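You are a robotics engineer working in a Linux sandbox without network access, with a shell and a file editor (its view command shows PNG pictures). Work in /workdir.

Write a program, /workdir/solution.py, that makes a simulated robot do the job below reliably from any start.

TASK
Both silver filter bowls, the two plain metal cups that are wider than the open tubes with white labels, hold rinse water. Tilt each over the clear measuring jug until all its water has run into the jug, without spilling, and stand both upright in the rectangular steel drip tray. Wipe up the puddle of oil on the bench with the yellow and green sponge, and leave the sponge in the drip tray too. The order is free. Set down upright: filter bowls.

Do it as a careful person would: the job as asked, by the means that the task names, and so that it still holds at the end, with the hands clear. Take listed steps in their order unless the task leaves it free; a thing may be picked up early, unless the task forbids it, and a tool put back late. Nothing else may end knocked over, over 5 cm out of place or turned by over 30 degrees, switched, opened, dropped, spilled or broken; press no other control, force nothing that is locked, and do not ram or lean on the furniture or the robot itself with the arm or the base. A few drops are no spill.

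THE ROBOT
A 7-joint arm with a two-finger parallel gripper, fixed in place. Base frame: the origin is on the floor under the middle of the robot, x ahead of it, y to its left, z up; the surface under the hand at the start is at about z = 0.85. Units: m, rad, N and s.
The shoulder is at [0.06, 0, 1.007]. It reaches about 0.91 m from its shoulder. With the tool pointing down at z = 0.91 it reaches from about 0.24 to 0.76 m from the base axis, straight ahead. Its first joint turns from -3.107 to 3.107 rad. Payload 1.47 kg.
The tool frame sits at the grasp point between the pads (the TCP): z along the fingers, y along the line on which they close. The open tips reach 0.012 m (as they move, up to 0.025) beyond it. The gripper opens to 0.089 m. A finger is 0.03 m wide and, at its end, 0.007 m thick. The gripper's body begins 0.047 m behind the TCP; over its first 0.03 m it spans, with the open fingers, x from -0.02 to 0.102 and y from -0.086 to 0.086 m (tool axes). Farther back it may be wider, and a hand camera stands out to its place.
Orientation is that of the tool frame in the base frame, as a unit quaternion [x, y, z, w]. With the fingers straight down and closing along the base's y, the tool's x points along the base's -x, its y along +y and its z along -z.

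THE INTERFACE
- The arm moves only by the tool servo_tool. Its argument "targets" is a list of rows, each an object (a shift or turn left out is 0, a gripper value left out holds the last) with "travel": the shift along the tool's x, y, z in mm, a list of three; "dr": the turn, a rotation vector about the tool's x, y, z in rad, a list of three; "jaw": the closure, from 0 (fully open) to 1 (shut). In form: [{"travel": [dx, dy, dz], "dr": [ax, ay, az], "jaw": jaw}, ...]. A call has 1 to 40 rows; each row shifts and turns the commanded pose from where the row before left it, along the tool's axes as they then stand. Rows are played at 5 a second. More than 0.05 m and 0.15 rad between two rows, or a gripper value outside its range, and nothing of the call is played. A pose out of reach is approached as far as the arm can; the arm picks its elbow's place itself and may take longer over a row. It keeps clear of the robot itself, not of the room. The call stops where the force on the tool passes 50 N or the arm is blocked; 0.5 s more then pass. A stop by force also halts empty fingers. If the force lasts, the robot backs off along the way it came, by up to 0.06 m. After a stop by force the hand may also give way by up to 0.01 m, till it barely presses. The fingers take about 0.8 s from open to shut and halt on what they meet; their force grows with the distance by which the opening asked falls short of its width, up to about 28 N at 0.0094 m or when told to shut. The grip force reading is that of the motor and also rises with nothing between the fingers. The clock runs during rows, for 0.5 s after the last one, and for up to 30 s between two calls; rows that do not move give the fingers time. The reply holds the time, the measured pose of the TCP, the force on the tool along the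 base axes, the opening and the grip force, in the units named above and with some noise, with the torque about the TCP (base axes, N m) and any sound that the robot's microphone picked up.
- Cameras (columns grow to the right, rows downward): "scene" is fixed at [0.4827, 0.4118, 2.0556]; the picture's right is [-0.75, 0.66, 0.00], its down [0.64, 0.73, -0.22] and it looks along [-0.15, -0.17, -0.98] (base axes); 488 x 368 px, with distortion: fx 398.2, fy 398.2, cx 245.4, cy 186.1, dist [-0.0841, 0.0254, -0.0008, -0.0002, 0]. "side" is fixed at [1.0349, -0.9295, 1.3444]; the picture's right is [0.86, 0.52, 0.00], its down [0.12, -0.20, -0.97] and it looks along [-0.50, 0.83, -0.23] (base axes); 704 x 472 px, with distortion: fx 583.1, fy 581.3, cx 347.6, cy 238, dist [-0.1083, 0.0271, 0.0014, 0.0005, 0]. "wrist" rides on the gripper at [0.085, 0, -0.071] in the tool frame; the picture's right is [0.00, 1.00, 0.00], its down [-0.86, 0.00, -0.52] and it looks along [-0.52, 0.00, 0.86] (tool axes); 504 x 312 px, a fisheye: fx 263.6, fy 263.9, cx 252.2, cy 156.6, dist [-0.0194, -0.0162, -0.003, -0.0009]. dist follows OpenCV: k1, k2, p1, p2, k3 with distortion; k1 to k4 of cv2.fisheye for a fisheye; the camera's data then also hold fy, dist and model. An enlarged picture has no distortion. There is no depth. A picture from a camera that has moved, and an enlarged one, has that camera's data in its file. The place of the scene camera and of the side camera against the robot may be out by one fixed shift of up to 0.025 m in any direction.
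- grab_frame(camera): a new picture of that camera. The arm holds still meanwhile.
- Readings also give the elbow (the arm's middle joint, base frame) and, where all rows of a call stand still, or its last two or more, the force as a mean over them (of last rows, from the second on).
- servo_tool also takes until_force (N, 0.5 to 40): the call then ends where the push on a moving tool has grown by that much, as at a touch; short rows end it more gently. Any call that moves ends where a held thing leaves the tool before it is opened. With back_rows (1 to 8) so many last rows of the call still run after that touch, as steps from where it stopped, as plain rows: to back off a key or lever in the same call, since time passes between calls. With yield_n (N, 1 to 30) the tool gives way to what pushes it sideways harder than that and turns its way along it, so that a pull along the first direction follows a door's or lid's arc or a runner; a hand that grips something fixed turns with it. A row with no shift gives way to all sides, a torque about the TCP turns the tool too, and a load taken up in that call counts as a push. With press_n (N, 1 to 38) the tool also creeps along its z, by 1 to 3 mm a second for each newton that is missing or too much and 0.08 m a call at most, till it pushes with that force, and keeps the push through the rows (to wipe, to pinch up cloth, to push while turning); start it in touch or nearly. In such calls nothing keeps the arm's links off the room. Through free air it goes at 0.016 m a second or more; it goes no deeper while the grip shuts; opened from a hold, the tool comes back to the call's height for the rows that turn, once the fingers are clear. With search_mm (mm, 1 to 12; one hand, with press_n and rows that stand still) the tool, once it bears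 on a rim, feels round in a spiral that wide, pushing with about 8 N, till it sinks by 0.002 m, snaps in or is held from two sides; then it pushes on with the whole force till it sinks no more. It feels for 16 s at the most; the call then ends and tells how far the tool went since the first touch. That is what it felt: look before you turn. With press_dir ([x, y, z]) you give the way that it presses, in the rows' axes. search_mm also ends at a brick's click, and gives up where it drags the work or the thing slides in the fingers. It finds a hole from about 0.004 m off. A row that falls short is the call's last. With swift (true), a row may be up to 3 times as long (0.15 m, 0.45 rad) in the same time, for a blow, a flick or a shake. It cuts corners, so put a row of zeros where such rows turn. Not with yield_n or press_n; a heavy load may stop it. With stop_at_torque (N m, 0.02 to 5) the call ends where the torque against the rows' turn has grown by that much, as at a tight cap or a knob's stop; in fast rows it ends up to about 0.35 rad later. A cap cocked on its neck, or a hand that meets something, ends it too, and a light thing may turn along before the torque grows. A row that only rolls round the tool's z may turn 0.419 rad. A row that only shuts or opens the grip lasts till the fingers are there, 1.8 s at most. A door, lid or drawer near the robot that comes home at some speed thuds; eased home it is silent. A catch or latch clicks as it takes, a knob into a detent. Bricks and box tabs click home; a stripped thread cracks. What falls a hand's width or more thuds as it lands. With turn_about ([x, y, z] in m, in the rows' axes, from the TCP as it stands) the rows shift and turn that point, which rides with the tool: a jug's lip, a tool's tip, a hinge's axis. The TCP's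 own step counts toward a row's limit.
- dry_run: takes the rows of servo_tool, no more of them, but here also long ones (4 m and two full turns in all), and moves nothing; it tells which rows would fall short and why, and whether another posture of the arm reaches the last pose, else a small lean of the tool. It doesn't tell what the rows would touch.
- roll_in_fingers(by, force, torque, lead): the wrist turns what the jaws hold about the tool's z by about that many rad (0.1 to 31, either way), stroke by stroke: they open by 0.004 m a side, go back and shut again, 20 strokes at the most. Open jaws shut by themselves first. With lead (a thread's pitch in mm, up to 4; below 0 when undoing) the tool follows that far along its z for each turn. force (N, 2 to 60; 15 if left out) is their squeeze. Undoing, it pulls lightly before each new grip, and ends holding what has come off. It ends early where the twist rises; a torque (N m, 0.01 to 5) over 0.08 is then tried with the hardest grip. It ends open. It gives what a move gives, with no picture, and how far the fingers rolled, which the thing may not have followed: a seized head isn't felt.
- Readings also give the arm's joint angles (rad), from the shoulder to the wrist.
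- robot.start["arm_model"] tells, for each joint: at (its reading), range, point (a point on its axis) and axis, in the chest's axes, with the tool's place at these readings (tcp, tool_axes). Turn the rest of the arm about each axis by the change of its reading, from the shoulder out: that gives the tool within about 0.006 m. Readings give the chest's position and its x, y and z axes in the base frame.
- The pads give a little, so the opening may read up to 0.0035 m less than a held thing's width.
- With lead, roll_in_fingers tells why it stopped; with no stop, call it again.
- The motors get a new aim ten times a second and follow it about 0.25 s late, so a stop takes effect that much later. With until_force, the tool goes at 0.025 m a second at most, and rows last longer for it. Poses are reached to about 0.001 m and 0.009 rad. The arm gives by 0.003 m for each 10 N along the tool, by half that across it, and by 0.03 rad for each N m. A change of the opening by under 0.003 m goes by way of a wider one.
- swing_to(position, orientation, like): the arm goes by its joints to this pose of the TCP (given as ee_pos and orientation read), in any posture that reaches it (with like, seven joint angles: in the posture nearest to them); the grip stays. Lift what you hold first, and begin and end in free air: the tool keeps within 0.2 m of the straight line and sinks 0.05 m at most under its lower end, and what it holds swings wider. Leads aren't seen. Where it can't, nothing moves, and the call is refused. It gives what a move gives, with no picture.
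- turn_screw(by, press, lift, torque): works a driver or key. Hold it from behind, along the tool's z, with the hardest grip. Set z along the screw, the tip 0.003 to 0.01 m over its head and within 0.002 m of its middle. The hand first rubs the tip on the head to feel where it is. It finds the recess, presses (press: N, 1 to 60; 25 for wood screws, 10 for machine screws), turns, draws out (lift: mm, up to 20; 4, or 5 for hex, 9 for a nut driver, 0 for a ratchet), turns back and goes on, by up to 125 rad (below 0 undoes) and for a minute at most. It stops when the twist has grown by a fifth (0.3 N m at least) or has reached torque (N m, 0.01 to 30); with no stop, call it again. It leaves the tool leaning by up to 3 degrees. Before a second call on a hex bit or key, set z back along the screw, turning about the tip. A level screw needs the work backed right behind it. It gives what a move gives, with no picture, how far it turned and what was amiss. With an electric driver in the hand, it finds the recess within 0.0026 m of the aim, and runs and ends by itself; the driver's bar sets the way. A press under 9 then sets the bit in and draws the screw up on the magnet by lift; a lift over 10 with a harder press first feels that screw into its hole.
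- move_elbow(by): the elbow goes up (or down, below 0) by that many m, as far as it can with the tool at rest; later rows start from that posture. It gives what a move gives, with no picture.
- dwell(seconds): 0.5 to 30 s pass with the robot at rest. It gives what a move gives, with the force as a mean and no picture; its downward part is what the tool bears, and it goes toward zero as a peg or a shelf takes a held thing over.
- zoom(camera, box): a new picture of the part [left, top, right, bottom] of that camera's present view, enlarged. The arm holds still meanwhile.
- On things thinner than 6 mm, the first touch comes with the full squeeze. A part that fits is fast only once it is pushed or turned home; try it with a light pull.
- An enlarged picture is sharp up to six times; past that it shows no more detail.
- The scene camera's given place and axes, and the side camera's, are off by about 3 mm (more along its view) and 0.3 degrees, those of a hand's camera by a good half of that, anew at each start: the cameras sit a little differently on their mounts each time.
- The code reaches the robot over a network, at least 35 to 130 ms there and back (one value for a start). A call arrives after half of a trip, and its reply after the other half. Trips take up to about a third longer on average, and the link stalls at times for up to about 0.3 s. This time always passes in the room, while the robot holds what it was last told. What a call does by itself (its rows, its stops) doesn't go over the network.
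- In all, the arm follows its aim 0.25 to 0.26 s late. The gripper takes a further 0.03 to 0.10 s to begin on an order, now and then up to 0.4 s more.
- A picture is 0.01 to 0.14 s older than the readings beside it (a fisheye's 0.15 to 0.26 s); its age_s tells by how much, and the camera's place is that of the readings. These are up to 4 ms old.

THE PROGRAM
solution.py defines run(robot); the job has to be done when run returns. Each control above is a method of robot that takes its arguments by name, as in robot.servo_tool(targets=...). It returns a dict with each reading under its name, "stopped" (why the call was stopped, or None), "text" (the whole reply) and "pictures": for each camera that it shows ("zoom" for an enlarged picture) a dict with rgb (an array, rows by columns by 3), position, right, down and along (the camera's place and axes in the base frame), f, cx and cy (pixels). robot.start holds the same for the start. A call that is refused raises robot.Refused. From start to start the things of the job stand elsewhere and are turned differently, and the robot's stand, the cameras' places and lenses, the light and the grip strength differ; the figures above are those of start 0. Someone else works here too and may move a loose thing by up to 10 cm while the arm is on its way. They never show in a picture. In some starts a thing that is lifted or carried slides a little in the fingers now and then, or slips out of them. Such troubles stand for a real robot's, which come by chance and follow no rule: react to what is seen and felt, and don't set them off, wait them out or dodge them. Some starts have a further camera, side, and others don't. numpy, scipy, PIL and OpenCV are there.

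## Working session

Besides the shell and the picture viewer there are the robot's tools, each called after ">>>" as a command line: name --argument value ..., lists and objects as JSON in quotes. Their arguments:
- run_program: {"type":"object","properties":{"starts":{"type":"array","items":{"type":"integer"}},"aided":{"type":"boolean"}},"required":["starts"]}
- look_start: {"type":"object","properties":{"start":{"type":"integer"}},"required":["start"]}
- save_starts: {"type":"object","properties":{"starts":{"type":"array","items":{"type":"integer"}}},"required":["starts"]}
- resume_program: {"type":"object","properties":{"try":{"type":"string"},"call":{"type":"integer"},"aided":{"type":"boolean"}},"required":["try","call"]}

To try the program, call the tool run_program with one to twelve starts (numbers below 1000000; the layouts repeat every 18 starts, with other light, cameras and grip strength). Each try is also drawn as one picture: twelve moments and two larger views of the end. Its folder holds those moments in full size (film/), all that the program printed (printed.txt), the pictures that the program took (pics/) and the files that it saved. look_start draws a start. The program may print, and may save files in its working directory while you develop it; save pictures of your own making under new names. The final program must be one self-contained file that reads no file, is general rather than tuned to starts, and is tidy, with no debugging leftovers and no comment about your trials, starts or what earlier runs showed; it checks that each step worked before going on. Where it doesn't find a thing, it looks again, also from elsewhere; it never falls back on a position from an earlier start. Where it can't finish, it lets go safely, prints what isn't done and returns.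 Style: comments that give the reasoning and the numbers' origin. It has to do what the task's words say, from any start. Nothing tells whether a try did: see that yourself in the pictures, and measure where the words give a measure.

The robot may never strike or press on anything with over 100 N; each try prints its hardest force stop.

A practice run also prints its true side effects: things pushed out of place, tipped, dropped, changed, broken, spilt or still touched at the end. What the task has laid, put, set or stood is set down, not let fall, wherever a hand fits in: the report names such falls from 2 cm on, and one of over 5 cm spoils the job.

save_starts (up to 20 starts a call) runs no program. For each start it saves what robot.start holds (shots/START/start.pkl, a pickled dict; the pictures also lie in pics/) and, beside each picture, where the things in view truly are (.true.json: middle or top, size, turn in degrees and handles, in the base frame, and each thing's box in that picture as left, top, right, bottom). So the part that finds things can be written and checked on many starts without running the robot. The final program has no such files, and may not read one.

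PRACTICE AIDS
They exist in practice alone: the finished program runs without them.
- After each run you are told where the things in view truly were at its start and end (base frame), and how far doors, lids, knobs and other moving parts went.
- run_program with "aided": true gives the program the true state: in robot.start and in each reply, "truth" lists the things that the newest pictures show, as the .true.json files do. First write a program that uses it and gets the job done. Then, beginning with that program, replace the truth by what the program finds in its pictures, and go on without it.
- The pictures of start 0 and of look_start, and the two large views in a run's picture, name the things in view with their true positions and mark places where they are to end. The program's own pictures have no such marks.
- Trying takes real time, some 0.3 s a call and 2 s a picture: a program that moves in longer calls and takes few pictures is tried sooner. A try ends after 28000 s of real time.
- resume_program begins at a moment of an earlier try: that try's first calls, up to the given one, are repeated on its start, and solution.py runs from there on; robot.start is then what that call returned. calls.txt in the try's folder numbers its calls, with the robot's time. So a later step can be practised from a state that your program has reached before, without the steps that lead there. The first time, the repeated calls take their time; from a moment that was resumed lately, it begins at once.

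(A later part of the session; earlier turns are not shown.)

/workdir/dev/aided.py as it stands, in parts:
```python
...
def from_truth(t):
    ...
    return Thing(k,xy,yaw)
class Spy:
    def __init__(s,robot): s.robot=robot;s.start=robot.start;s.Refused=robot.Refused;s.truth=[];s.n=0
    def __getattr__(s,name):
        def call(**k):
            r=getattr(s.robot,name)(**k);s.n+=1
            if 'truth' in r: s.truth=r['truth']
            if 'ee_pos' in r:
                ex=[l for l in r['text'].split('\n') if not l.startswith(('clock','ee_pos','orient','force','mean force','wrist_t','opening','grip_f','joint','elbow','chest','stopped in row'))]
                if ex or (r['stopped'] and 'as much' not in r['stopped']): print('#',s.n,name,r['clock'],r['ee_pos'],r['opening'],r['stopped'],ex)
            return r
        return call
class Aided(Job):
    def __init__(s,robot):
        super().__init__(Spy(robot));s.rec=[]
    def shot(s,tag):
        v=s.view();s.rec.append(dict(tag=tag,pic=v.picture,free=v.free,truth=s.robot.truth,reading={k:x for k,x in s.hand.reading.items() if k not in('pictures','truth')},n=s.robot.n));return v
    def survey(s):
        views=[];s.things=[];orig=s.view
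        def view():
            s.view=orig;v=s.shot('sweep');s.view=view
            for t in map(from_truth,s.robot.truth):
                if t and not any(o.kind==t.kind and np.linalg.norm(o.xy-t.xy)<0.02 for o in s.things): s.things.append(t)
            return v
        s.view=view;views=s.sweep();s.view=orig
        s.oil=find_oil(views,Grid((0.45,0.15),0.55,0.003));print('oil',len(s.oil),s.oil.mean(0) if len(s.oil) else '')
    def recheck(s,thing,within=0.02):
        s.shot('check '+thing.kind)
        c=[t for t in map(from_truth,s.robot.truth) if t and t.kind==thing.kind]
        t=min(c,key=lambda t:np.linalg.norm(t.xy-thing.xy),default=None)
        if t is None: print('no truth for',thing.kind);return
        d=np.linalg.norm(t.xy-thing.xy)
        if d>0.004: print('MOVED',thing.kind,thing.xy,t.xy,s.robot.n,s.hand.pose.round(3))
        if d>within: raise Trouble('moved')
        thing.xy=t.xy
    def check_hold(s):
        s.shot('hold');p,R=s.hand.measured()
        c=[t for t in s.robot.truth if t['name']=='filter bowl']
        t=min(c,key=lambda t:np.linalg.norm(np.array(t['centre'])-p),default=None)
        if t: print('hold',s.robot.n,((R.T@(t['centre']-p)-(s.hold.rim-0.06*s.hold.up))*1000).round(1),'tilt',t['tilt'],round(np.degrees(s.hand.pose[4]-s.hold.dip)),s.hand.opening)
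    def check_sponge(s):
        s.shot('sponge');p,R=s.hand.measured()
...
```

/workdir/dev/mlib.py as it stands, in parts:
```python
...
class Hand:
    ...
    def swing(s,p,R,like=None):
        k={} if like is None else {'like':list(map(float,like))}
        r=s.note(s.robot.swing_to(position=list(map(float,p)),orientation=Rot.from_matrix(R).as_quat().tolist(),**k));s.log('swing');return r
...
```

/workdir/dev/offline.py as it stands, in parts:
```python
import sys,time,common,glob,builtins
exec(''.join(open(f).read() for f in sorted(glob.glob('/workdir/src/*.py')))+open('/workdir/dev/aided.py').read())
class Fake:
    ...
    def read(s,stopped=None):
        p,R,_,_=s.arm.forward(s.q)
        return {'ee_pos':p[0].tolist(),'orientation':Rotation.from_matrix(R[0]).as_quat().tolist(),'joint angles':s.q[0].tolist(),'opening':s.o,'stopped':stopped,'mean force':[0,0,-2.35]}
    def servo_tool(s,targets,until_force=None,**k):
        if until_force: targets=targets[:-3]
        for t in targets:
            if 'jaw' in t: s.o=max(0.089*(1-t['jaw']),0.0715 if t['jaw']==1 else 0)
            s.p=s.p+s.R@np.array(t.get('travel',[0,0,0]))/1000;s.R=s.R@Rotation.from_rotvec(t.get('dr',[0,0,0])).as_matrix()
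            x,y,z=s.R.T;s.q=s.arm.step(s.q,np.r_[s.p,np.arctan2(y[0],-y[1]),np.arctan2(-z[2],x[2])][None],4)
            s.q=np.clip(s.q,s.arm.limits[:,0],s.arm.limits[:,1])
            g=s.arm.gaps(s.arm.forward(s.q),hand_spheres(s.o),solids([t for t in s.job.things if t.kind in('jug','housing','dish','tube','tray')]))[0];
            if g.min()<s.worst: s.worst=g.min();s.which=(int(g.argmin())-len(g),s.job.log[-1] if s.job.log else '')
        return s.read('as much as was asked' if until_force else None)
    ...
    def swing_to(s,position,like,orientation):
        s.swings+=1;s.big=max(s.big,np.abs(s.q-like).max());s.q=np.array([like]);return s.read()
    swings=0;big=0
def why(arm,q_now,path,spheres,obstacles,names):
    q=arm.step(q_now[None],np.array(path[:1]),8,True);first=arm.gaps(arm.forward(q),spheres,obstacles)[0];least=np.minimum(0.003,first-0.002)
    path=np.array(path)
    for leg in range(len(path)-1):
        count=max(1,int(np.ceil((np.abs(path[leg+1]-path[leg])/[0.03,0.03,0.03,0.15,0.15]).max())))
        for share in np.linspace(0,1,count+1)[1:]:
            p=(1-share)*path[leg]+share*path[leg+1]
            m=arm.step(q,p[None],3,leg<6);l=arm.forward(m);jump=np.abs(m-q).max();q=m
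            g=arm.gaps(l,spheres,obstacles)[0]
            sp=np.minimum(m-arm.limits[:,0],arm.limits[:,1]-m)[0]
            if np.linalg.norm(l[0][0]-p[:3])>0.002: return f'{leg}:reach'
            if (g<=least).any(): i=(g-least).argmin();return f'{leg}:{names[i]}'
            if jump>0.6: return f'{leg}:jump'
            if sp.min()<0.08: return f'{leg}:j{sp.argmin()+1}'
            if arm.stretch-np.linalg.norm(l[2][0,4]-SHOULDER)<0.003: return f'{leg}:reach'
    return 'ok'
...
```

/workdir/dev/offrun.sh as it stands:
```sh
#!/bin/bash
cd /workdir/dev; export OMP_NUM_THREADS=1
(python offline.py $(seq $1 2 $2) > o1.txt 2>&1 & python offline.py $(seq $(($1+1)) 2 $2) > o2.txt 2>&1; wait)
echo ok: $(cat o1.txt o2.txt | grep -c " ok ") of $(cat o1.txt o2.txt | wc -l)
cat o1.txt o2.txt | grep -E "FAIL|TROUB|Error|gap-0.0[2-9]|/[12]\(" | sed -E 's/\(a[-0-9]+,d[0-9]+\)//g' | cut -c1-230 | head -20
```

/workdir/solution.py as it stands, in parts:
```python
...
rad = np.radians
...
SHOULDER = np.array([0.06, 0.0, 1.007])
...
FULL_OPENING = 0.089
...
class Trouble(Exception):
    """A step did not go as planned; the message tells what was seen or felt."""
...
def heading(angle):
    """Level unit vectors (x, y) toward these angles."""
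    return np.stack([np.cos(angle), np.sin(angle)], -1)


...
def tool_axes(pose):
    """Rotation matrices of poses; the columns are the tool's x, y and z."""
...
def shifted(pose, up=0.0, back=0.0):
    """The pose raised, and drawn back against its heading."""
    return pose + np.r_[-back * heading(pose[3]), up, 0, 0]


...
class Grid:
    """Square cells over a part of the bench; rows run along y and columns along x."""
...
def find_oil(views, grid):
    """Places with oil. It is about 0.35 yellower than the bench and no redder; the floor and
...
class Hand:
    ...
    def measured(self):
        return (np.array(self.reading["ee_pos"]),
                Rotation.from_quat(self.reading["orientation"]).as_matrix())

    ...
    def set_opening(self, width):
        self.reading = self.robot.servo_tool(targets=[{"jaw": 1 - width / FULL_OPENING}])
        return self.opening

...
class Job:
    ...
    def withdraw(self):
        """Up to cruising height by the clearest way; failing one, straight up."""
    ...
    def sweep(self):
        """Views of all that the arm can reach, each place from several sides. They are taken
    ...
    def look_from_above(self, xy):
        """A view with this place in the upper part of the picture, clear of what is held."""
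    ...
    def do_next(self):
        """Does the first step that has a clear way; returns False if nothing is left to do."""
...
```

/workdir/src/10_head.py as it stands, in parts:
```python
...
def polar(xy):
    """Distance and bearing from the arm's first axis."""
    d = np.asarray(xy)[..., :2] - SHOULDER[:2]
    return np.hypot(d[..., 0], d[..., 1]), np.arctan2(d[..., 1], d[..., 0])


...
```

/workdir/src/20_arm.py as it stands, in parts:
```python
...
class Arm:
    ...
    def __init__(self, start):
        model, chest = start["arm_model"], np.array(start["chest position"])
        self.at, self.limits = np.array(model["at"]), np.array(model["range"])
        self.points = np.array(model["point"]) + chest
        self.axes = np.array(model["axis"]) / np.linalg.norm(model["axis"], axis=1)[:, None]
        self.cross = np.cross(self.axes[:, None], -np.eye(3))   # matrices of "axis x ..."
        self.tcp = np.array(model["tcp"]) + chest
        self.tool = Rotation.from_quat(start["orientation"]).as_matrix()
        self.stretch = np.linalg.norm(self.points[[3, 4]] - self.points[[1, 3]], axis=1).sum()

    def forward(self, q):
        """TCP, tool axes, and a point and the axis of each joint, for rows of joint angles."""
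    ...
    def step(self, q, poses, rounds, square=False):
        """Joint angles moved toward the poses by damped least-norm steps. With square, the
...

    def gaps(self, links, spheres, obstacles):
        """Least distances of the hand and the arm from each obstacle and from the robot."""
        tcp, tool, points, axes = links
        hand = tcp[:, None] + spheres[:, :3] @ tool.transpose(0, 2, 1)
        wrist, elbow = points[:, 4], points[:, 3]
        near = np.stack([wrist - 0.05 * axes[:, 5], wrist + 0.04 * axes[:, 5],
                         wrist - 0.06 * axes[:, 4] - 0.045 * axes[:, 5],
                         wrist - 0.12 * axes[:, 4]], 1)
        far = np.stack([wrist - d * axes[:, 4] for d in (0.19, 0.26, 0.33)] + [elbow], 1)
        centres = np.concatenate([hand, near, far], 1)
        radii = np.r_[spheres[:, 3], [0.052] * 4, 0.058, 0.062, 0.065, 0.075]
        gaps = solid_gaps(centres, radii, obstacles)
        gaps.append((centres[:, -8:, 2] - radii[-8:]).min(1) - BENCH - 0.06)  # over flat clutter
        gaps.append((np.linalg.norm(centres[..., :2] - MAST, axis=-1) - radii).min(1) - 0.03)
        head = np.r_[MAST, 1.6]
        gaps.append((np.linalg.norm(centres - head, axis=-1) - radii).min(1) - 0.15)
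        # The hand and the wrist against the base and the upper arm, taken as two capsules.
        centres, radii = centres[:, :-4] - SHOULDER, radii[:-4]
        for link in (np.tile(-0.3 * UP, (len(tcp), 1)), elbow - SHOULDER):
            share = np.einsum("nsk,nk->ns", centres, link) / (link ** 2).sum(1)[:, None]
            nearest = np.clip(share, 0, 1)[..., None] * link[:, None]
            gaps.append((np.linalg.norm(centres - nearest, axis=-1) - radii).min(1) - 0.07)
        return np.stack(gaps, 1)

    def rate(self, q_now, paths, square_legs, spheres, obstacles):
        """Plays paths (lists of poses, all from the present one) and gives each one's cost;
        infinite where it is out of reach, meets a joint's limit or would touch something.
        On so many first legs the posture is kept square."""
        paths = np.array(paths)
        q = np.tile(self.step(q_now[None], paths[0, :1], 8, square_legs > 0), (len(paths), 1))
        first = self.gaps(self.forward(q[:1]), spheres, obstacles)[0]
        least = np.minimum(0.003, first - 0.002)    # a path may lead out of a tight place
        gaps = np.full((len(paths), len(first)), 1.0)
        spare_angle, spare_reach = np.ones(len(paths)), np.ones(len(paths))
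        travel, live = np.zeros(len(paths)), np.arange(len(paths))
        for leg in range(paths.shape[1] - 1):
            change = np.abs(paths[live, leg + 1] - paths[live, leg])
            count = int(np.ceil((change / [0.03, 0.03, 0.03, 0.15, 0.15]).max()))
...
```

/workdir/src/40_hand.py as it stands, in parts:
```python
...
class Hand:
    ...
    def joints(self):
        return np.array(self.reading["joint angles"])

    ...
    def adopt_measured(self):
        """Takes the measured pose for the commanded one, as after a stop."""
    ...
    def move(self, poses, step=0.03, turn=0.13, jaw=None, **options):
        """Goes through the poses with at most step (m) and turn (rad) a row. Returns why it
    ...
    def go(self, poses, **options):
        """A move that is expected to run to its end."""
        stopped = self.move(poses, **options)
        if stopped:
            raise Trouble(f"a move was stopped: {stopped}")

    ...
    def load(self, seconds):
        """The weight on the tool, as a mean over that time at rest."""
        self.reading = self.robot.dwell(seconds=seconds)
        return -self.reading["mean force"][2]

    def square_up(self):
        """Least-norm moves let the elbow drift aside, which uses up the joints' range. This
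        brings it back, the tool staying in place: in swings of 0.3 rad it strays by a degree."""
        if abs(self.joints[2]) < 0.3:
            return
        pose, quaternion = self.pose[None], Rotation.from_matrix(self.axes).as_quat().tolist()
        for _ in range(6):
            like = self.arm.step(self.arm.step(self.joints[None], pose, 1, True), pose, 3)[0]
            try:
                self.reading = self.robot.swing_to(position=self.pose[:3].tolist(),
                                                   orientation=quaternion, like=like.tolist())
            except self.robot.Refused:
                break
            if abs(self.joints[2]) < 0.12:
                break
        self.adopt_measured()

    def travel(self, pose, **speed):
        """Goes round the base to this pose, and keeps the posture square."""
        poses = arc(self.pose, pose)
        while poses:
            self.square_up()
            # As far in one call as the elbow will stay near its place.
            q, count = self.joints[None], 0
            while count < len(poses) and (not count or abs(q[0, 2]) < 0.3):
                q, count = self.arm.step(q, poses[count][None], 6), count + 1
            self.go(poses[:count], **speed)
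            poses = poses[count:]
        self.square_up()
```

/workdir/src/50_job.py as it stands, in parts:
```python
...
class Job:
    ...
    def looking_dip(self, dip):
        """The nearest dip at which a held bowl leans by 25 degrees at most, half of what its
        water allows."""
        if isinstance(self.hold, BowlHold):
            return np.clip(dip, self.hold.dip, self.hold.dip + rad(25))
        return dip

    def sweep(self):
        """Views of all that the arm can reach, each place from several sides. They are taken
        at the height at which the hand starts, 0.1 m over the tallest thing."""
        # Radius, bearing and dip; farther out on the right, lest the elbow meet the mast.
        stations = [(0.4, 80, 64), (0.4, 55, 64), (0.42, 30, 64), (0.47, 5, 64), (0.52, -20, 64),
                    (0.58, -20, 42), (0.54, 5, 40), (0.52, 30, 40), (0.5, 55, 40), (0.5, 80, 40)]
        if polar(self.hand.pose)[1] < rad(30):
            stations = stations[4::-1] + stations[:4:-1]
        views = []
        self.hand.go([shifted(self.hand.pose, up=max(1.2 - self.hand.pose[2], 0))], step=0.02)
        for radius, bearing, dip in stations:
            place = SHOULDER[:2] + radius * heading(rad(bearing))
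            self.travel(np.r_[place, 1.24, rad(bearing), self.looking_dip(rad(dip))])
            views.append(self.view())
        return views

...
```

```bash
cd /workdir && python - <<'EOF'
s=open('src/20_arm.py').read()
s=s.replace('''    def gaps(self, links''','''    def squared(self, q, pose):
        """The square posture for the pose that the arm has with these joint angles."""
        seed = np.r_[polar(self.forward(q[None])[2][0, 4])[1], q[1], 0, q[3:]]
        return self.step(seed[None], pose[None], 20, square=True)[0]

    def gaps(self, links''')
s=s.replace("q = np.tile(self.step(q_now[None], paths[0, :1], 8, square_legs > 0), (len(paths), 1))","q = np.tile(self.squared(q_now, paths[0, 0]) if square_legs else q_now, (len(paths), 1))")
s=s.replace('''        self.points = np''','''        # With the third joint much beyond this, a move and its reverse end in different postures.
        self.limits[2] = -1.4, 1.4
        self.points = np''')
open('src/20_arm.py','w').write(s)
s=open('src/40_hand.py').read()
a=s.index("        pose, quaternion = self.pose[None]");b=s.index("    def travel")
s=s[:a]+'''        square = self.arm.squared(self.joints, self.pose)
        count = int(np.ceil(np.abs(square - self.joints).max() / 0.3))
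        between = np.linspace(self.joints, square, count + 1)[1:]
        quaternion = Rotation.from_matrix(self.axes).as_quat().tolist()
        for like in self.arm.step(between, np.tile(self.pose, (count, 1)), 8):
            try:
                self.reading = self.robot.swing_to(position=self.pose[:3].tolist(),
                                                   orientation=quaternion, like=like.tolist())
            except self.robot.Refused:
                break
        self.adopt_measured()

'''+s[b:]
open('src/40_hand.py','w').write(s)
s=open('dev/offline.py').read()
s=s.replace("arm.step(q_now[None],np.array(path[:1]),8,True)","arm.squared(q_now,path[0])[None]").replace("s.q=np.clip(s.q,s.arm.limits[:,0],s.arm.limits[:,1])","s.q=np.clip(s.q,*np.array(s.start['arm_model']['range']).T)")
open('dev/offline.py','w').write(s)
EOF
dev/offrun.sh 0 125
```

```text
ok: 124 of 126
0  ok takes:0.2/99 wipew:2.8/6 layd:0.1/615 takeb:0.3/28 pourp:2.4/7 standb:3.6/198 takeb:0.3/17 pourp:2.4/7 standb:1.9/160 gap-0.028 (-4, 'standb:1.9/160') sw73/0.30 6s
8  ok takes:0.2/97 wipew:0.5/107 layd:0.1/448 takeb:0.9/8 pourp:2.4/12 standb:2.3/134 takeb:0.3/30 pourp:2.4/12 standb:2.7/51 gap-0.033 (-4, 'takeb:0.3/30') sw61/0.31 7s
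14  ok takes:0.3/75 wipew:0.4/61 layd:0.1/462 takeb:0.3/25 pourp:2.4/8 standb:2.3/130 takeb:0.3/32 pourp:2.4/8 standb:2.7/40 gap-0.025 (-4, 'pourp:2.4/8') sw47/0.30 6s
0 #18 sponge->[0.49 0.56] ok takes:1.6/72 wipew:2.8/6 layd:0.1/615 takeb:0.3/28 pourp:2.4/7 standb:3.6/198 takeb:0.3/17 pourp:2.4/7 standb:1.9/160 gap-0.028 (-4, 'standb:1.9/160') sw73/0.30 6s
6 #24 jug->[ 0.52 -0.07] ok takes:1.1/112 wipew:0.5/103 layd:0.2/202 takeb:0.3/28 pourp:2.4/10 standb:2.9/115 takeb:0.3/41 pourp:2.4/10 standb:3.5/55 gap-0.037 (-4, 'pourp:2.4/10') sw60/0.29 7s
8 #26 sponge->[0.58 0.5 ] ok takes:0.2/62 wipew:0.5/107 layd:0.1/448 takeb:0.9/8 pourp:2.4/12 standb:2.3/134 takeb:0.3/30 pourp:2.4/12 standb:2.7/51 gap-0.033 (-4, 'takeb:0.3/30') sw58/0.30 7s
14 #32 sponge->[0.66 0.51] ok takes:0.4/6 wipew:2.3/12 layd:0.2/328 takeb:0.3/25 pourp:2.4/8 standb:2.3/130 takeb:0.3/32 pourp:2.4/8 standb:2.7/40 gap-0.025 (-4, 'pourp:2.4/8') sw52/0.30 6s
0 #36 jug->[0.42 0.18] FAIL takes:0.2/99 NO-wipe TROUBLE NO-wipe TROUBLE gap+0.016 (-3, '') sw13/0.25 1s
8 #44 bowl->[0.21 0.24] ok takes:0.2/97 wipew:0.5/107 layd:0.1/448 takeb:0.3/17 pourp:2.4/12 standb:2.3/134 takeb:0.3/25 pourp:2.4/12 standb:2.7/51 gap-0.023 (-4, 'pourp:2.4/12') sw66/0.31 6s
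12 #48 bowl->[0.26 0.23] ok takes:3.3/48 wipew:0.4/80 layd:0.1/389 takeb:1.6/12 pourp:2.4/8 standb:2.3/136 takeb:0.3/31 pourp:2.4/8 standb:2.7/51 gap-0.041 (-4, 'takeb:1.6/12') sw66/0.31 6s
14 #50 bowl->[0.37 0.44] ok takes:0.3/75 wipew:0.6/86 layd:0.1/462 takeb:0.3/32 pourp:2.4/8 standb:2.3/130 takeb:0.3/30 pourp:2.4/8 standb:2.7/40 gap-0.025 (-4, 'pourp:2.4/8') sw45/0.30 6s
0 #54 jug->[0.35 0.12] ok takes:0.2/99 wipew:1.0/93 layd:0.1/615 takeb:0.3/32 pourp:2.4/7 standb:3.6/186 takeb:0.3/17 pourp:2.4/7 standb:2.2/150 gap-0.034 (-4, 'pourp:2.4/7') sw62/0.29 6s
8 #62 tray->[ 0.72 -0.21] ok takes:0.2/97 wipew:0.5/107 layd:0.1/274 takeb:0.9/8 pourp:2.4/12 standb:2.3/140 takeb:0.3/30 pourp:2.4/12 standb:2.7/74 gap-0.033 (-4, 'takeb:0.3/30') sw62/0.31 6s
0 #72 sponge->[0.52 0.52] ok takes:0.2/72 wipew:2.8/6 layd:0.1/615 takeb:0.3/28 pourp:2.4/7 standb:3.6/198 takeb:0.3/17 pourp:2.4/7 standb:1.9/160 gap-0.028 (-4, 'standb:1.9/160') sw73/0.30 6s
2 #74 bowl->[0.38 0.12] ok takes:2.0/141 wipew:0.3/103 layd:0.1/445 takeb:3.1/2 pourp:2.4/11 standb:2.2/154 takeb:0.3/32 pourp:2.4/12 standb:2.7/40 gap+0.008 (-14, 'takeb:3.1/2') sw64/0.31 6s
8 #80 sponge->[0.57 0.49] ok takes:0.1/72 wipew:0.5/107 layd:0.1/448 takeb:0.9/8 pourp:2.4/12 standb:2.3/134 takeb:0.3/30 pourp:2.4/12 standb:2.7/51 gap-0.033 (-4, 'takeb:0.3/30') sw58/0.30 6s
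14 #86 sponge->[0.65 0.5 ] ok takes:0.9/12 wipew:2.3/12 layd:0.2/328 takeb:0.3/25 pourp:2.4/8 standb:2.3/130 takeb:0.3/32 pourp:2.4/8 standb:2.7/40 gap-0.025 (-4, 'pourp:2.4/8') sw56/0.30 6s
0 #90 bowl->[0.1 0.4] ok takes:0.2/99 wipew:2.8/6 layd:0.1/615 takeb:0.3/27 pourp:2.4/7 standb:3.6/198 takeb:0.3/24 pourp:2.4/7 standb:1.9/160 gap-0.028 (-4, 'standb:1.9/160') sw68/0.30 6s
14 #104 bowl->[0.38 0.43] ok takes:0.3/75 wipew:0.4/82 layd:0.1/462 takeb:0.3/32 pourp:2.4/8 standb:2.3/130 takeb:0.3/30 pourp:2.4/8 standb:2.7/40 gap-0.025 (-4, 'pourp:2.4/8') sw59/0.30 7s
0 #108 bowl->[0.24 0.4 ] ok takes:0.2/99 wipew:2.8/6 layd:0.1/615 takeb:0.3/29 pourp:2.4/7 standb:3.6/198 takeb:0.3/17 pourp:2.4/7 standb:1.9/160 gap-0.028 (-4, 'standb:1.9/160') sw70/0.30 6s
```

```bash
cd /workdir && python - <<'EOF'
s=open('dev/aided.py').read()
s=s[:s.index("class Spy")]+'''class Spy:
    def __init__(s,robot): s.robot=robot;s.start=robot.start;s.Refused=robot.Refused;s.truth=[];s.n=0;s.log=[]
    def __getattr__(s,name):
        def call(**k):
            r=getattr(s.robot,name)(**k);s.n+=1
            if 'truth' in r: s.truth=r['truth']
            s.log.append((s.n,name,{a:b for a,b in k.items() if a!='targets'},{a:b for a,b in r.items() if a!='pictures'}))
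            if 'ee_pos' in r:
                ex=[l for l in r['text'].split('\\n') if l and not l.startswith(('clock','ee_pos','orient','force','mean force','wrist_t','opening','grip_f','joint','elbow','chest','stopped in row'))]
                if (ex and name!='grab_frame') or (r['stopped'] and 'as much' not in r['stopped']): print('#',s.n,name,r['clock'],r['ee_pos'],r['opening'],r['stopped'],str(ex)[:200])
            return r
        return call
class Aided(Job):
    def __init__(s,robot):
        super().__init__(Spy(robot));s.rec=[];s.tag='';s.lasthold=None
    def view(s):
        v=super().view();import sys
        tag='/'.join(sys._getframe(k).f_code.co_name for k in (3,2,1))
        s.rec.append(dict(tag=tag,pic=v.picture,free=v.free,truth=s.robot.truth,reading={k:x for k,x in s.hand.reading.items() if k not in('pictures','truth')},n=s.robot.n,hold=s.hold and dict(vars(s.hold)),pose=s.hand.pose.copy(),things=[(t.kind,t.xy,t.yaw) for t in s.things]));return v
    def survey(s):
        k=len(s.rec);views=s.sweep();s.things=[];P=s.hand.pose[:3]
        for r in s.rec[k:][::-1]:
            for tt in r['truth']:
                t=from_truth(tt)
                if t and tt.get('centre',[0,0,0])[2]<1.05 and not any(o.kind==t.kind and np.linalg.norm(o.xy-t.xy)<0.02 for o in s.things): s.things.append(t)
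        s.oil=find_oil(views,Grid((0.45,0.15),0.55,0.003));print('oil',len(s.oil),s.oil.mean(0).round(3) if len(s.oil) else '')
    def recheck(s,thing,within=0.02):
        s.view()
        c=[t for t in map(from_truth,s.robot.truth) if t and t.kind==thing.kind]
        t=min(c,key=lambda t:np.linalg.norm(t.xy-thing.xy),default=None)
        if t is None: print('no truth for',thing.kind);return
        d=np.linalg.norm(t.xy-thing.xy)
        if d>0.004: print('MOVED',thing.kind,thing.xy.round(3),t.xy,s.robot.n,s.hand.pose.round(2),s.rec[-1]['tag'])
        if d>within: raise Trouble('moved')
        thing.xy=t.xy
    def note(s,what,off,*more):
        if s.lasthold is None or s.lasthold[0] is not s.hold or np.abs(off-s.lasthold[1]).max()>1.6: print(what,s.robot.n,s.rec[-1]['tag'].split('/')[1],off.round(0),*more);s.lasthold=(s.hold,off)
    def check_bowl(s):
        s.view();p,R=s.hand.measured()
        c=[t for t in s.robot.truth if t['name']=='filter bowl']
        t=min(c,key=lambda t:np.linalg.norm(np.array(t['centre'])-p),default=None)
        if t: s.note('hold',np.r_[(R.T@(t['centre']-p)-(s.hold.rim-0.06*s.hold.up))*1000,t['tilt']-abs(np.degrees(s.hand.pose[4]-s.hold.dip))],round(np.degrees(s.hold.dip)),s.hand.opening)
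        if s.hand.opening<0.06: s.hold=None;raise Trouble('bowl lost')
    def check_sponge(s):
        s.view();p,R=s.hand.measured()
        for t in s.robot.truth:
            if t['name']=='sponge':
                s.note('sponge',(R.T@(t['centre']-p))*1000,s.hand.opening,s.hand.reading['grip_force'])
                if np.linalg.norm(t['centre']-p)>0.06: s.hold=None;raise Trouble('sponge lost')
    def look_for_oil(s):
        c=s.oil.mean(0);v=s.look_from_above(c);s.oil=find_oil([v],Grid(c,0.12,0.002));print('oil left',len(s.oil))
    def run(s):
        for k in range(5):
            try:
                s.withdraw();s.survey()
                if not s.do_next(): print('DONE');return
                while s.do_next(): pass
            except Trouble as e:
                print('TROUBLE',s.robot.n,e);s.view()
                for t in s.robot.truth:
                    if t['name'] in('filter bowl','sponge'): print('  ',t['name'],t['centre'],t.get('tilt'))
                if not s.hold: s.hand.set_opening(FULL_OPENING)
def run(robot):
    j=Aided(robot)
    try: j.run()
    finally: pickle.dump(j.rec,open('rec.pkl','wb'));pickle.dump(j.robot.log,open('log.pkl','wb'))
'''
open('dev/aided.py','w').write(s)
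EOF
cat src/*.py dev/aided.py > solution.py; python -c "import solution"; df -h /workdir | tail -1; du -sh runs
```

```text
/dev/vda        252G  1.6G   80G   2% /
205M	runs
```

>>> run_program --starts '[45,48]' --aided true

```text
start 45: the program ran to its end; ended at 63 s after 76 calls; force stops 0; side effects: sponge was laid on the spill, not wiped over it; picture: runs/014_start45/film.png
truly, at the start (base frame, m): filter bowl middle [0.524, 0.182, 0.91], turned -58.0 degrees; measuring jug middle [0.445, 0.077, 0.922], turned -38.0 degrees; drip tray top [0.74, -0.15, 0.854], turned 152.0 degrees; filter bowl middle [0.37, 0.226, 0.91], turned -25.0 degrees; sponge middle [0.59, 0.474, 0.866]
truly, at the end (base frame, m): filter bowl middle [0.524, 0.182, 0.91], turned -58.0 degrees; measuring jug middle [0.445, 0.077, 0.922], turned -38.0 degrees; drip tray top [0.74, -0.15, 0.854], turned 152.0 degrees; filter bowl middle [0.37, 0.226, 0.91], turned -25.0 degrees; sponge middle [0.59, 0.474, 0.866]
# 17 servo_tool 16.6 [0.4546, -0.0275, 1.2443] 0.0887 None ["out of reach, approached as far as the arm can: row 3 (row 3: the arm would meet the robot's body; short by 0.005 m and 0.087 rad)"]
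TROUBLE 17 a move was stopped: the arm fell short by 0.020 m and 0.32 rad
   filter bowl [0.524, 0.182, 0.91] 0
   filter bowl [0.37, 0.226, 0.91] 0
   sponge [0.59, 0.474, 0.866] None
# 31 servo_tool 27.8 [0.4543, -0.0276, 1.2446] 0.0887 None ['out of reach, approached as far as the arm can: row 1 (row 1: joint 7 at its end (1 is at the shoulder); short by 0.006 m and 0.105 rad)']
TROUBLE 31 a move was stopped: the arm fell short by 0.028 m and 0.44 rad
   filter bowl [0.524, 0.182, 0.91] 0
   filter bowl [0.37, 0.226, 0.91] 0
   sponge [0.59, 0.474, 0.866] None
# 45 servo_tool 38.9 [0.4545, -0.0275, 1.2446] 0.0887 None ['out of reach, approached as far as the arm can: row 1 (row 1: joint 7 at its end (1 is at the shoulder); short by 0.007 m and 0.105 rad)']
TROUBLE 45 a move was stopped: the arm fell short by 0.028 m and 0.44 rad
   filter bowl [0.524, 0.182, 0.91] 0
   filter bowl [0.37, 0.226, 0.91] 0
   sponge [0.59, 0.474, 0.866] None
# 59 servo_tool 50.1 [0.4545, -0.0275, 1.2446] 0.0887 None ['out of reach, approached as far as the arm can: row 1 (row 1: joint 7 at its end (1 is at the shoulder); short by 0.007 m and 0.105 rad)']
TROUBLE 59 a move was stopped: the arm fell short by 0.028 m and 0.44 rad
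   filter bowl [0.524, 0.182, 0.91] 0
   filter bowl [0.37, 0.226, 0.91] 0
   sponge [0.59, 0.474, 0.866] None
# 73 servo_tool 61.2 [0.4545, -0.0275, 1.2446] 0.0887 None ['out of reach, approached as far as the arm can: row 1 (row 1: joint 7 at its end (1 is at the shoulder); short by 0.007 m and 0.105 rad)']
TROUBLE 73 a move was stopped: the arm fell short by 0.028 m and 0.44 rad
   filter bowl [0.524, 0.182, 0.91] 0
   filter bowl [0.37, 0.226, 0.91] 0
   sponge [0.59, 0.474, 0.866] None

start 48: the program ran to its end; ended at 438 s after 319 calls; force stops 0; side effects: none; picture: runs/014_start48/film.png
truly, at the start (base frame, m): filter bowl middle [0.274, 0.313, 0.91], turned 4.0 degrees; measuring jug middle [0.541, 0.102, 0.922], turned 45.0 degrees; drip tray top [0.699, -0.123, 0.854], turned 126.0 degrees; filter bowl middle [0.387, 0.112, 0.91], turned 50.0 degrees; sponge middle [0.324, 0.491, 0.866]
truly, at the end (base frame, m): filter bowl middle [0.613, -0.079, 0.914], turned 62.0 degrees; measuring jug middle [0.541, 0.102, 0.922], turned 45.0 degrees; drip tray top [0.699, -0.123, 0.854], turned 126.0 degrees; filter bowl middle [0.712, -0.221, 0.914], turned 58.0 degrees; sponge middle [0.708, -0.116, 0.87]; drip tray middle [0.699, -0.123, 0.875], turned 126.0 degrees
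truly, parts that move: ultrasonic bath power button slides from 0 (shut) to 2 (open) mm: -0 at the start, -0 to -0 on the way, -0 at the end; ultrasonic bath timer knob turns from 0 (shut) to 270 (open) degrees: 0 at the start, 0 to 0 on the way, 0 at the end; tare key slides from 0 (shut) to 2 (open) mm: -0 at the start, -0 to -0 on the way, -0 at the end
oil 486 [0.544 0.333]
sponge 73 check_sponge [-0. -0. 24.] 0.0472 5.1
oil left 0
hold 130 check_bowl [-0. -0. -1.  0.] 30 0.0718
hold 153 check_bowl [-4. -0.  2. -1.] 30 0.0711
poured about 146 ml; the bowl weighs 2.30 N
hold 176 check_bowl [-3. -0.  2.  2.] 30 0.0711
hold 217 check_bowl [ 1. -0. -1.  0.] 30 0.0716
hold 240 check_bowl [ 2. -0.  0. -2.] 30 0.0716
poured about 127 ml; the bowl weighs 2.33 N
hold 270 check_bowl [ 2.  0. -0.  2.] 30 0.0716
oil 0 
DONE
```

View /workdir/runs/014_start48/film.png

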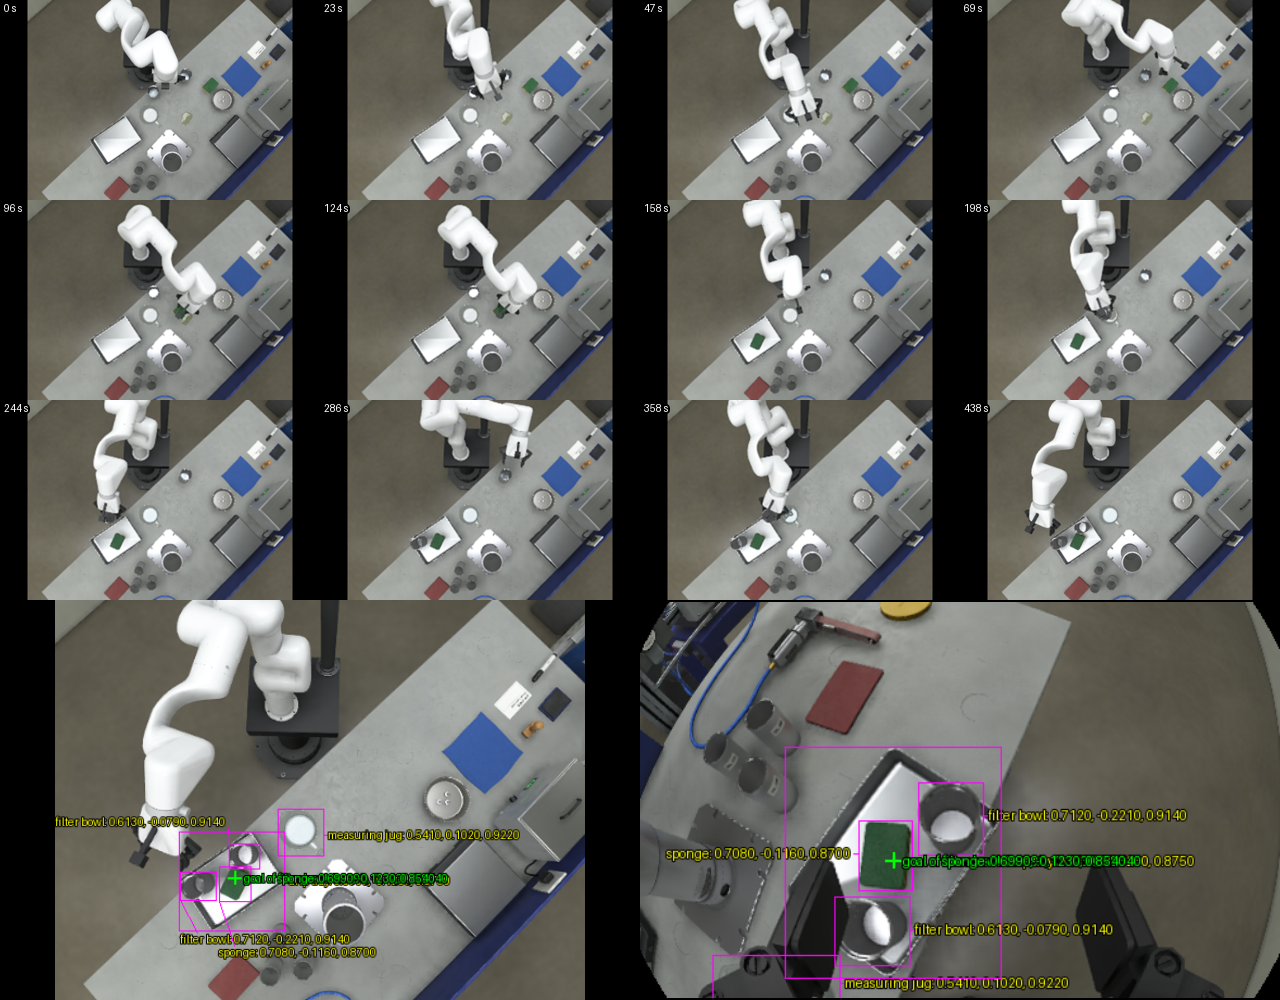

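```bash
cd /workdir; head -18 runs/014_start45/calls.txt | cut -c1-150; python -c "
import pickle
for n,name,k,r in pickle.load(open('runs/014_start45/log.pkl','rb'))[:17]: print(n,name,r.get('joint angles'),r.get('clock'))
from dev.common import load
for n in range(18): print(n,load(n)['joint angles'],load(n)['ee_pos'])"
```

```text
1 0.8 s servo_tool
2 1.8 s swing_to
3 2.9 s swing_to
4 4.1 s swing_to
5 5.2 s swing_to
6 6.4 s swing_to
7 7.2 s swing_to
8 8.0 s swing_to
9 9.6 s servo_tool
10 10.5 s swing_to
11 11.3 s swing_to
12 12.1 s swing_to
13 12.9 s swing_to
14 13.8 s swing_to
15 14.6 s swing_to
16 15.4 s swing_to
17 16.6 s servo_tool
18 17.7 s dwell
1 servo_tool [-1.792, -0.771, 0.829, 1.389, 0.693, 2.204, 2.468] 0.8
2 swing_to [-1.59, -0.63, 0.867, 1.414, 0.548, 2.098, 2.609] 1.8
3 swing_to [-1.363, -0.497, 0.85, 1.436, 0.408, 2.016, 2.747] 2.9
4 swing_to [-1.07, -0.374, 0.745, 1.45, 0.271, 1.957, 2.885] 4.1
5 swing_to [-0.761, -0.295, 0.571, 1.454, 0.168, 1.932, 2.991] 5.2
6 swing_to [-0.492, -0.258, 0.384, 1.459, 0.101, 1.922, 3.056] 6.4
7 swing_to [-0.494, -0.258, 0.386, 1.459, 0.103, 1.92, 3.058] 7.2
8 swing_to [-0.494, -0.258, 0.386, 1.459, 0.103, 1.92, 3.058] 8.0
9 servo_tool [-2.035, -0.695, 1.012, 1.21, 0.726, 2.276, 3.058] 9.6
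10 swing_to [-2.035, -0.693, 1.016, 1.21, 0.724, 2.276, 3.06] 10.5
11 swing_to [-2.035, -0.693, 1.016, 1.21, 0.724, 2.276, 3.06] 11.3
12 swing_to [-2.035, -0.693, 1.016, 1.21, 0.724, 2.276, 3.06] 12.1
13 swing_to [-2.035, -0.693, 1.016, 1.21, 0.724, 2.276, 3.06] 12.9
14 swing_to [-2.035, -0.693, 1.016, 1.21, 0.724, 2.276, 3.06] 13.8
15 swing_to [-2.035, -0.693, 1.016, 1.21, 0.724, 2.276, 3.06] 14.6
16 swing_to [-2.035, -0.693, 1.016, 1.21, 0.724, 2.276, 3.06] 15.4
17 servo_tool [-2.567, -1.023, 0.635, 1.075, 1.307, 2.697, 3.056] 16.6
0 [0.902, -0.244, 0.009, 1.47, 0.002, 1.916, -2.231] [0.2751, 0.2786, 1.246]
1 [1.264, -0.62, -0.433, 1.667, -0.278, 2.033, -2.365] [0.305, 0.0978, 1.246]
2 [1.742, -0.628, -0.874, 1.41, -0.548, 2.096, -2.466] [0.4142, 0.0448, 1.2461]
3 [1.285, -0.246, 0.003, 1.471, 0.0, 1.916, -1.854] [0.1578, 0.338, 1.246]
4 [-1.682, -0.63, 0.773, 1.487, 0.49, 2.08, 2.381] [0.3848, -0.0719, 1.2459]
5 [0.782, -0.29, 0.01, 1.511, 0.003, 1.92, -2.349] [0.2964, 0.2413, 1.2459]
6 [-1.658, -0.625, 0.557, 1.445, 0.394, 2.206, 2.192] [0.3039, -0.1016, 1.2854]
7 [0.906, -0.356, 0.012, 1.403, 0.005, 2.094, -2.222] [0.2287, 0.2246, 1.2915]
8 [-0.628, -0.284, 0.049, 1.506, 0.014, 1.92, 2.564] [0.3474, -0.1809, 1.246]
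9 [1.693, -0.717, -0.77, 1.475, -0.576, 2.143, -2.417] [0.3905, 0.0281, 1.2463]
10 [1.564, -0.578, -0.621, 1.21, -0.469, 2.363, -2.466] [0.3203, 0.0152, 1.3211]
11 [-0.696, -0.332, 0.154, 1.272, 0.061, 2.196, 2.627] [0.3005, -0.1116, 1.3175]
12 [1.689, -0.63, -0.771, 1.487, -0.49, 2.08, -2.374] [0.3843, 0.0745, 1.2462]
13 [-0.618, -0.161, -0.005, 1.389, 0.0, 1.913, 2.519] [0.3667, -0.22, 1.246]
14 [1.342, -0.429, -0.532, 1.236, -0.278, 2.262, -2.471] [0.3099, 0.0802, 1.3212]
15 [1.344, -0.443, -0.534, 1.251, -0.286, 2.257, -2.473] [0.3113, 0.0766, 1.3189]
16 [1.229, -0.473, -0.473, 1.356, -0.258, 2.196, -2.494] [0.3111, 0.0767, 1.3035]
17 [1.019, -0.346, -0.272, 1.279, -0.113, 2.192, -2.445] [0.288, 0.1403, 1.3153]
```

```bash
cd /workdir && python - <<'EOF'
s=open('src/40_hand.py').read()
a=s.index("    def square_up");b=s.index("    def travel")
s=s[:a]+'''    def swing(self, pose, like):
        """Goes to the pose by the joints, in that posture; stays if that is refused."""
        quaternion = Rotation.from_matrix(tool_axes(pose)).as_quat()
        try:
            self.reading = self.robot.swing_to(position=pose[:3].tolist(), like=like.tolist(),
                                               orientation=quaternion.tolist())
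        except self.robot.Refused:
            return
        self.pose = pose
        self.adopt_measured()

    def swing_square(self, pose):
        """Swings to a pose in free air, into a square posture whatever the present one is."""
        _, bearing = polar(pose)
        seed = np.array([[bearing, -0.3, 0, 1.7, 0, 1.3, bearing - pose[3]]])
        self.swing(pose, self.arm.step(seed, pose[None], 20, square=True)[0])

    def square_up(self):
        """Least-norm moves let the elbow drift aside, which uses up the joints' range. This
        brings it back, the tool staying in place: in swings of 0.3 rad it strays by a degree."""
        if abs(self.joints[2]) < 0.3:
            return
        pose, square = self.pose, self.arm.squared(self.joints, self.pose)
        count = int(np.ceil(np.abs(square - self.joints).max() / 0.3))
        between = np.linspace(self.joints, square, count + 1)[1:]
        for like in self.arm.step(between, np.tile(pose, (count, 1)), 8):
            self.swing(pose, like)

'''+s[b:]
open('src/40_hand.py','w').write(s)
s=open('src/50_job.py').read()
s=s.replace('''        self.hand.go([shifted(self.hand.pose, up=max(1.2 - self.hand.pose[2], 0))], step=0.02)
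        for radius, bearing, dip in stations:
            place = SHOULDER[:2] + radius * heading(rad(bearing))
            self.travel(np.r_[place, 1.24, rad(bearing), self.looking_dip(rad(dip))])
''','''        self.hand.move([shifted(self.hand.pose, up=max(1.22 - self.hand.pose[2], 0))], step=0.02)
        for radius, bearing, dip in stations:
            place = SHOULDER[:2] + radius * heading(rad(bearing))
            pose = np.r_[place, 1.24, rad(bearing), self.looking_dip(rad(dip))]
            if not views and not self.hold:
                self.hand.swing_square(pose)
            self.travel(pose)
''')
open('src/50_job.py','w').write(s)
s=open('dev/offline.py').read()
s=s.replace("s.q=np.array([like]);return s.read()\n    swings","s.q=np.array([like]);s.p=np.array(position);s.R=Rotation.from_quat(orientation).as_matrix();return s.read()\n    swings")
open('dev/offline.py','w').write(s)
EOF
cat src/*.py dev/aided.py > solution.py; cd dev; OMP_NUM_THREADS=1 python offline.py 4 | cut -c1-60
```

```text
4  ok takes:0.2/129(a81,d70) wipew:0.5/115(a-24,d70) layd:0.
```

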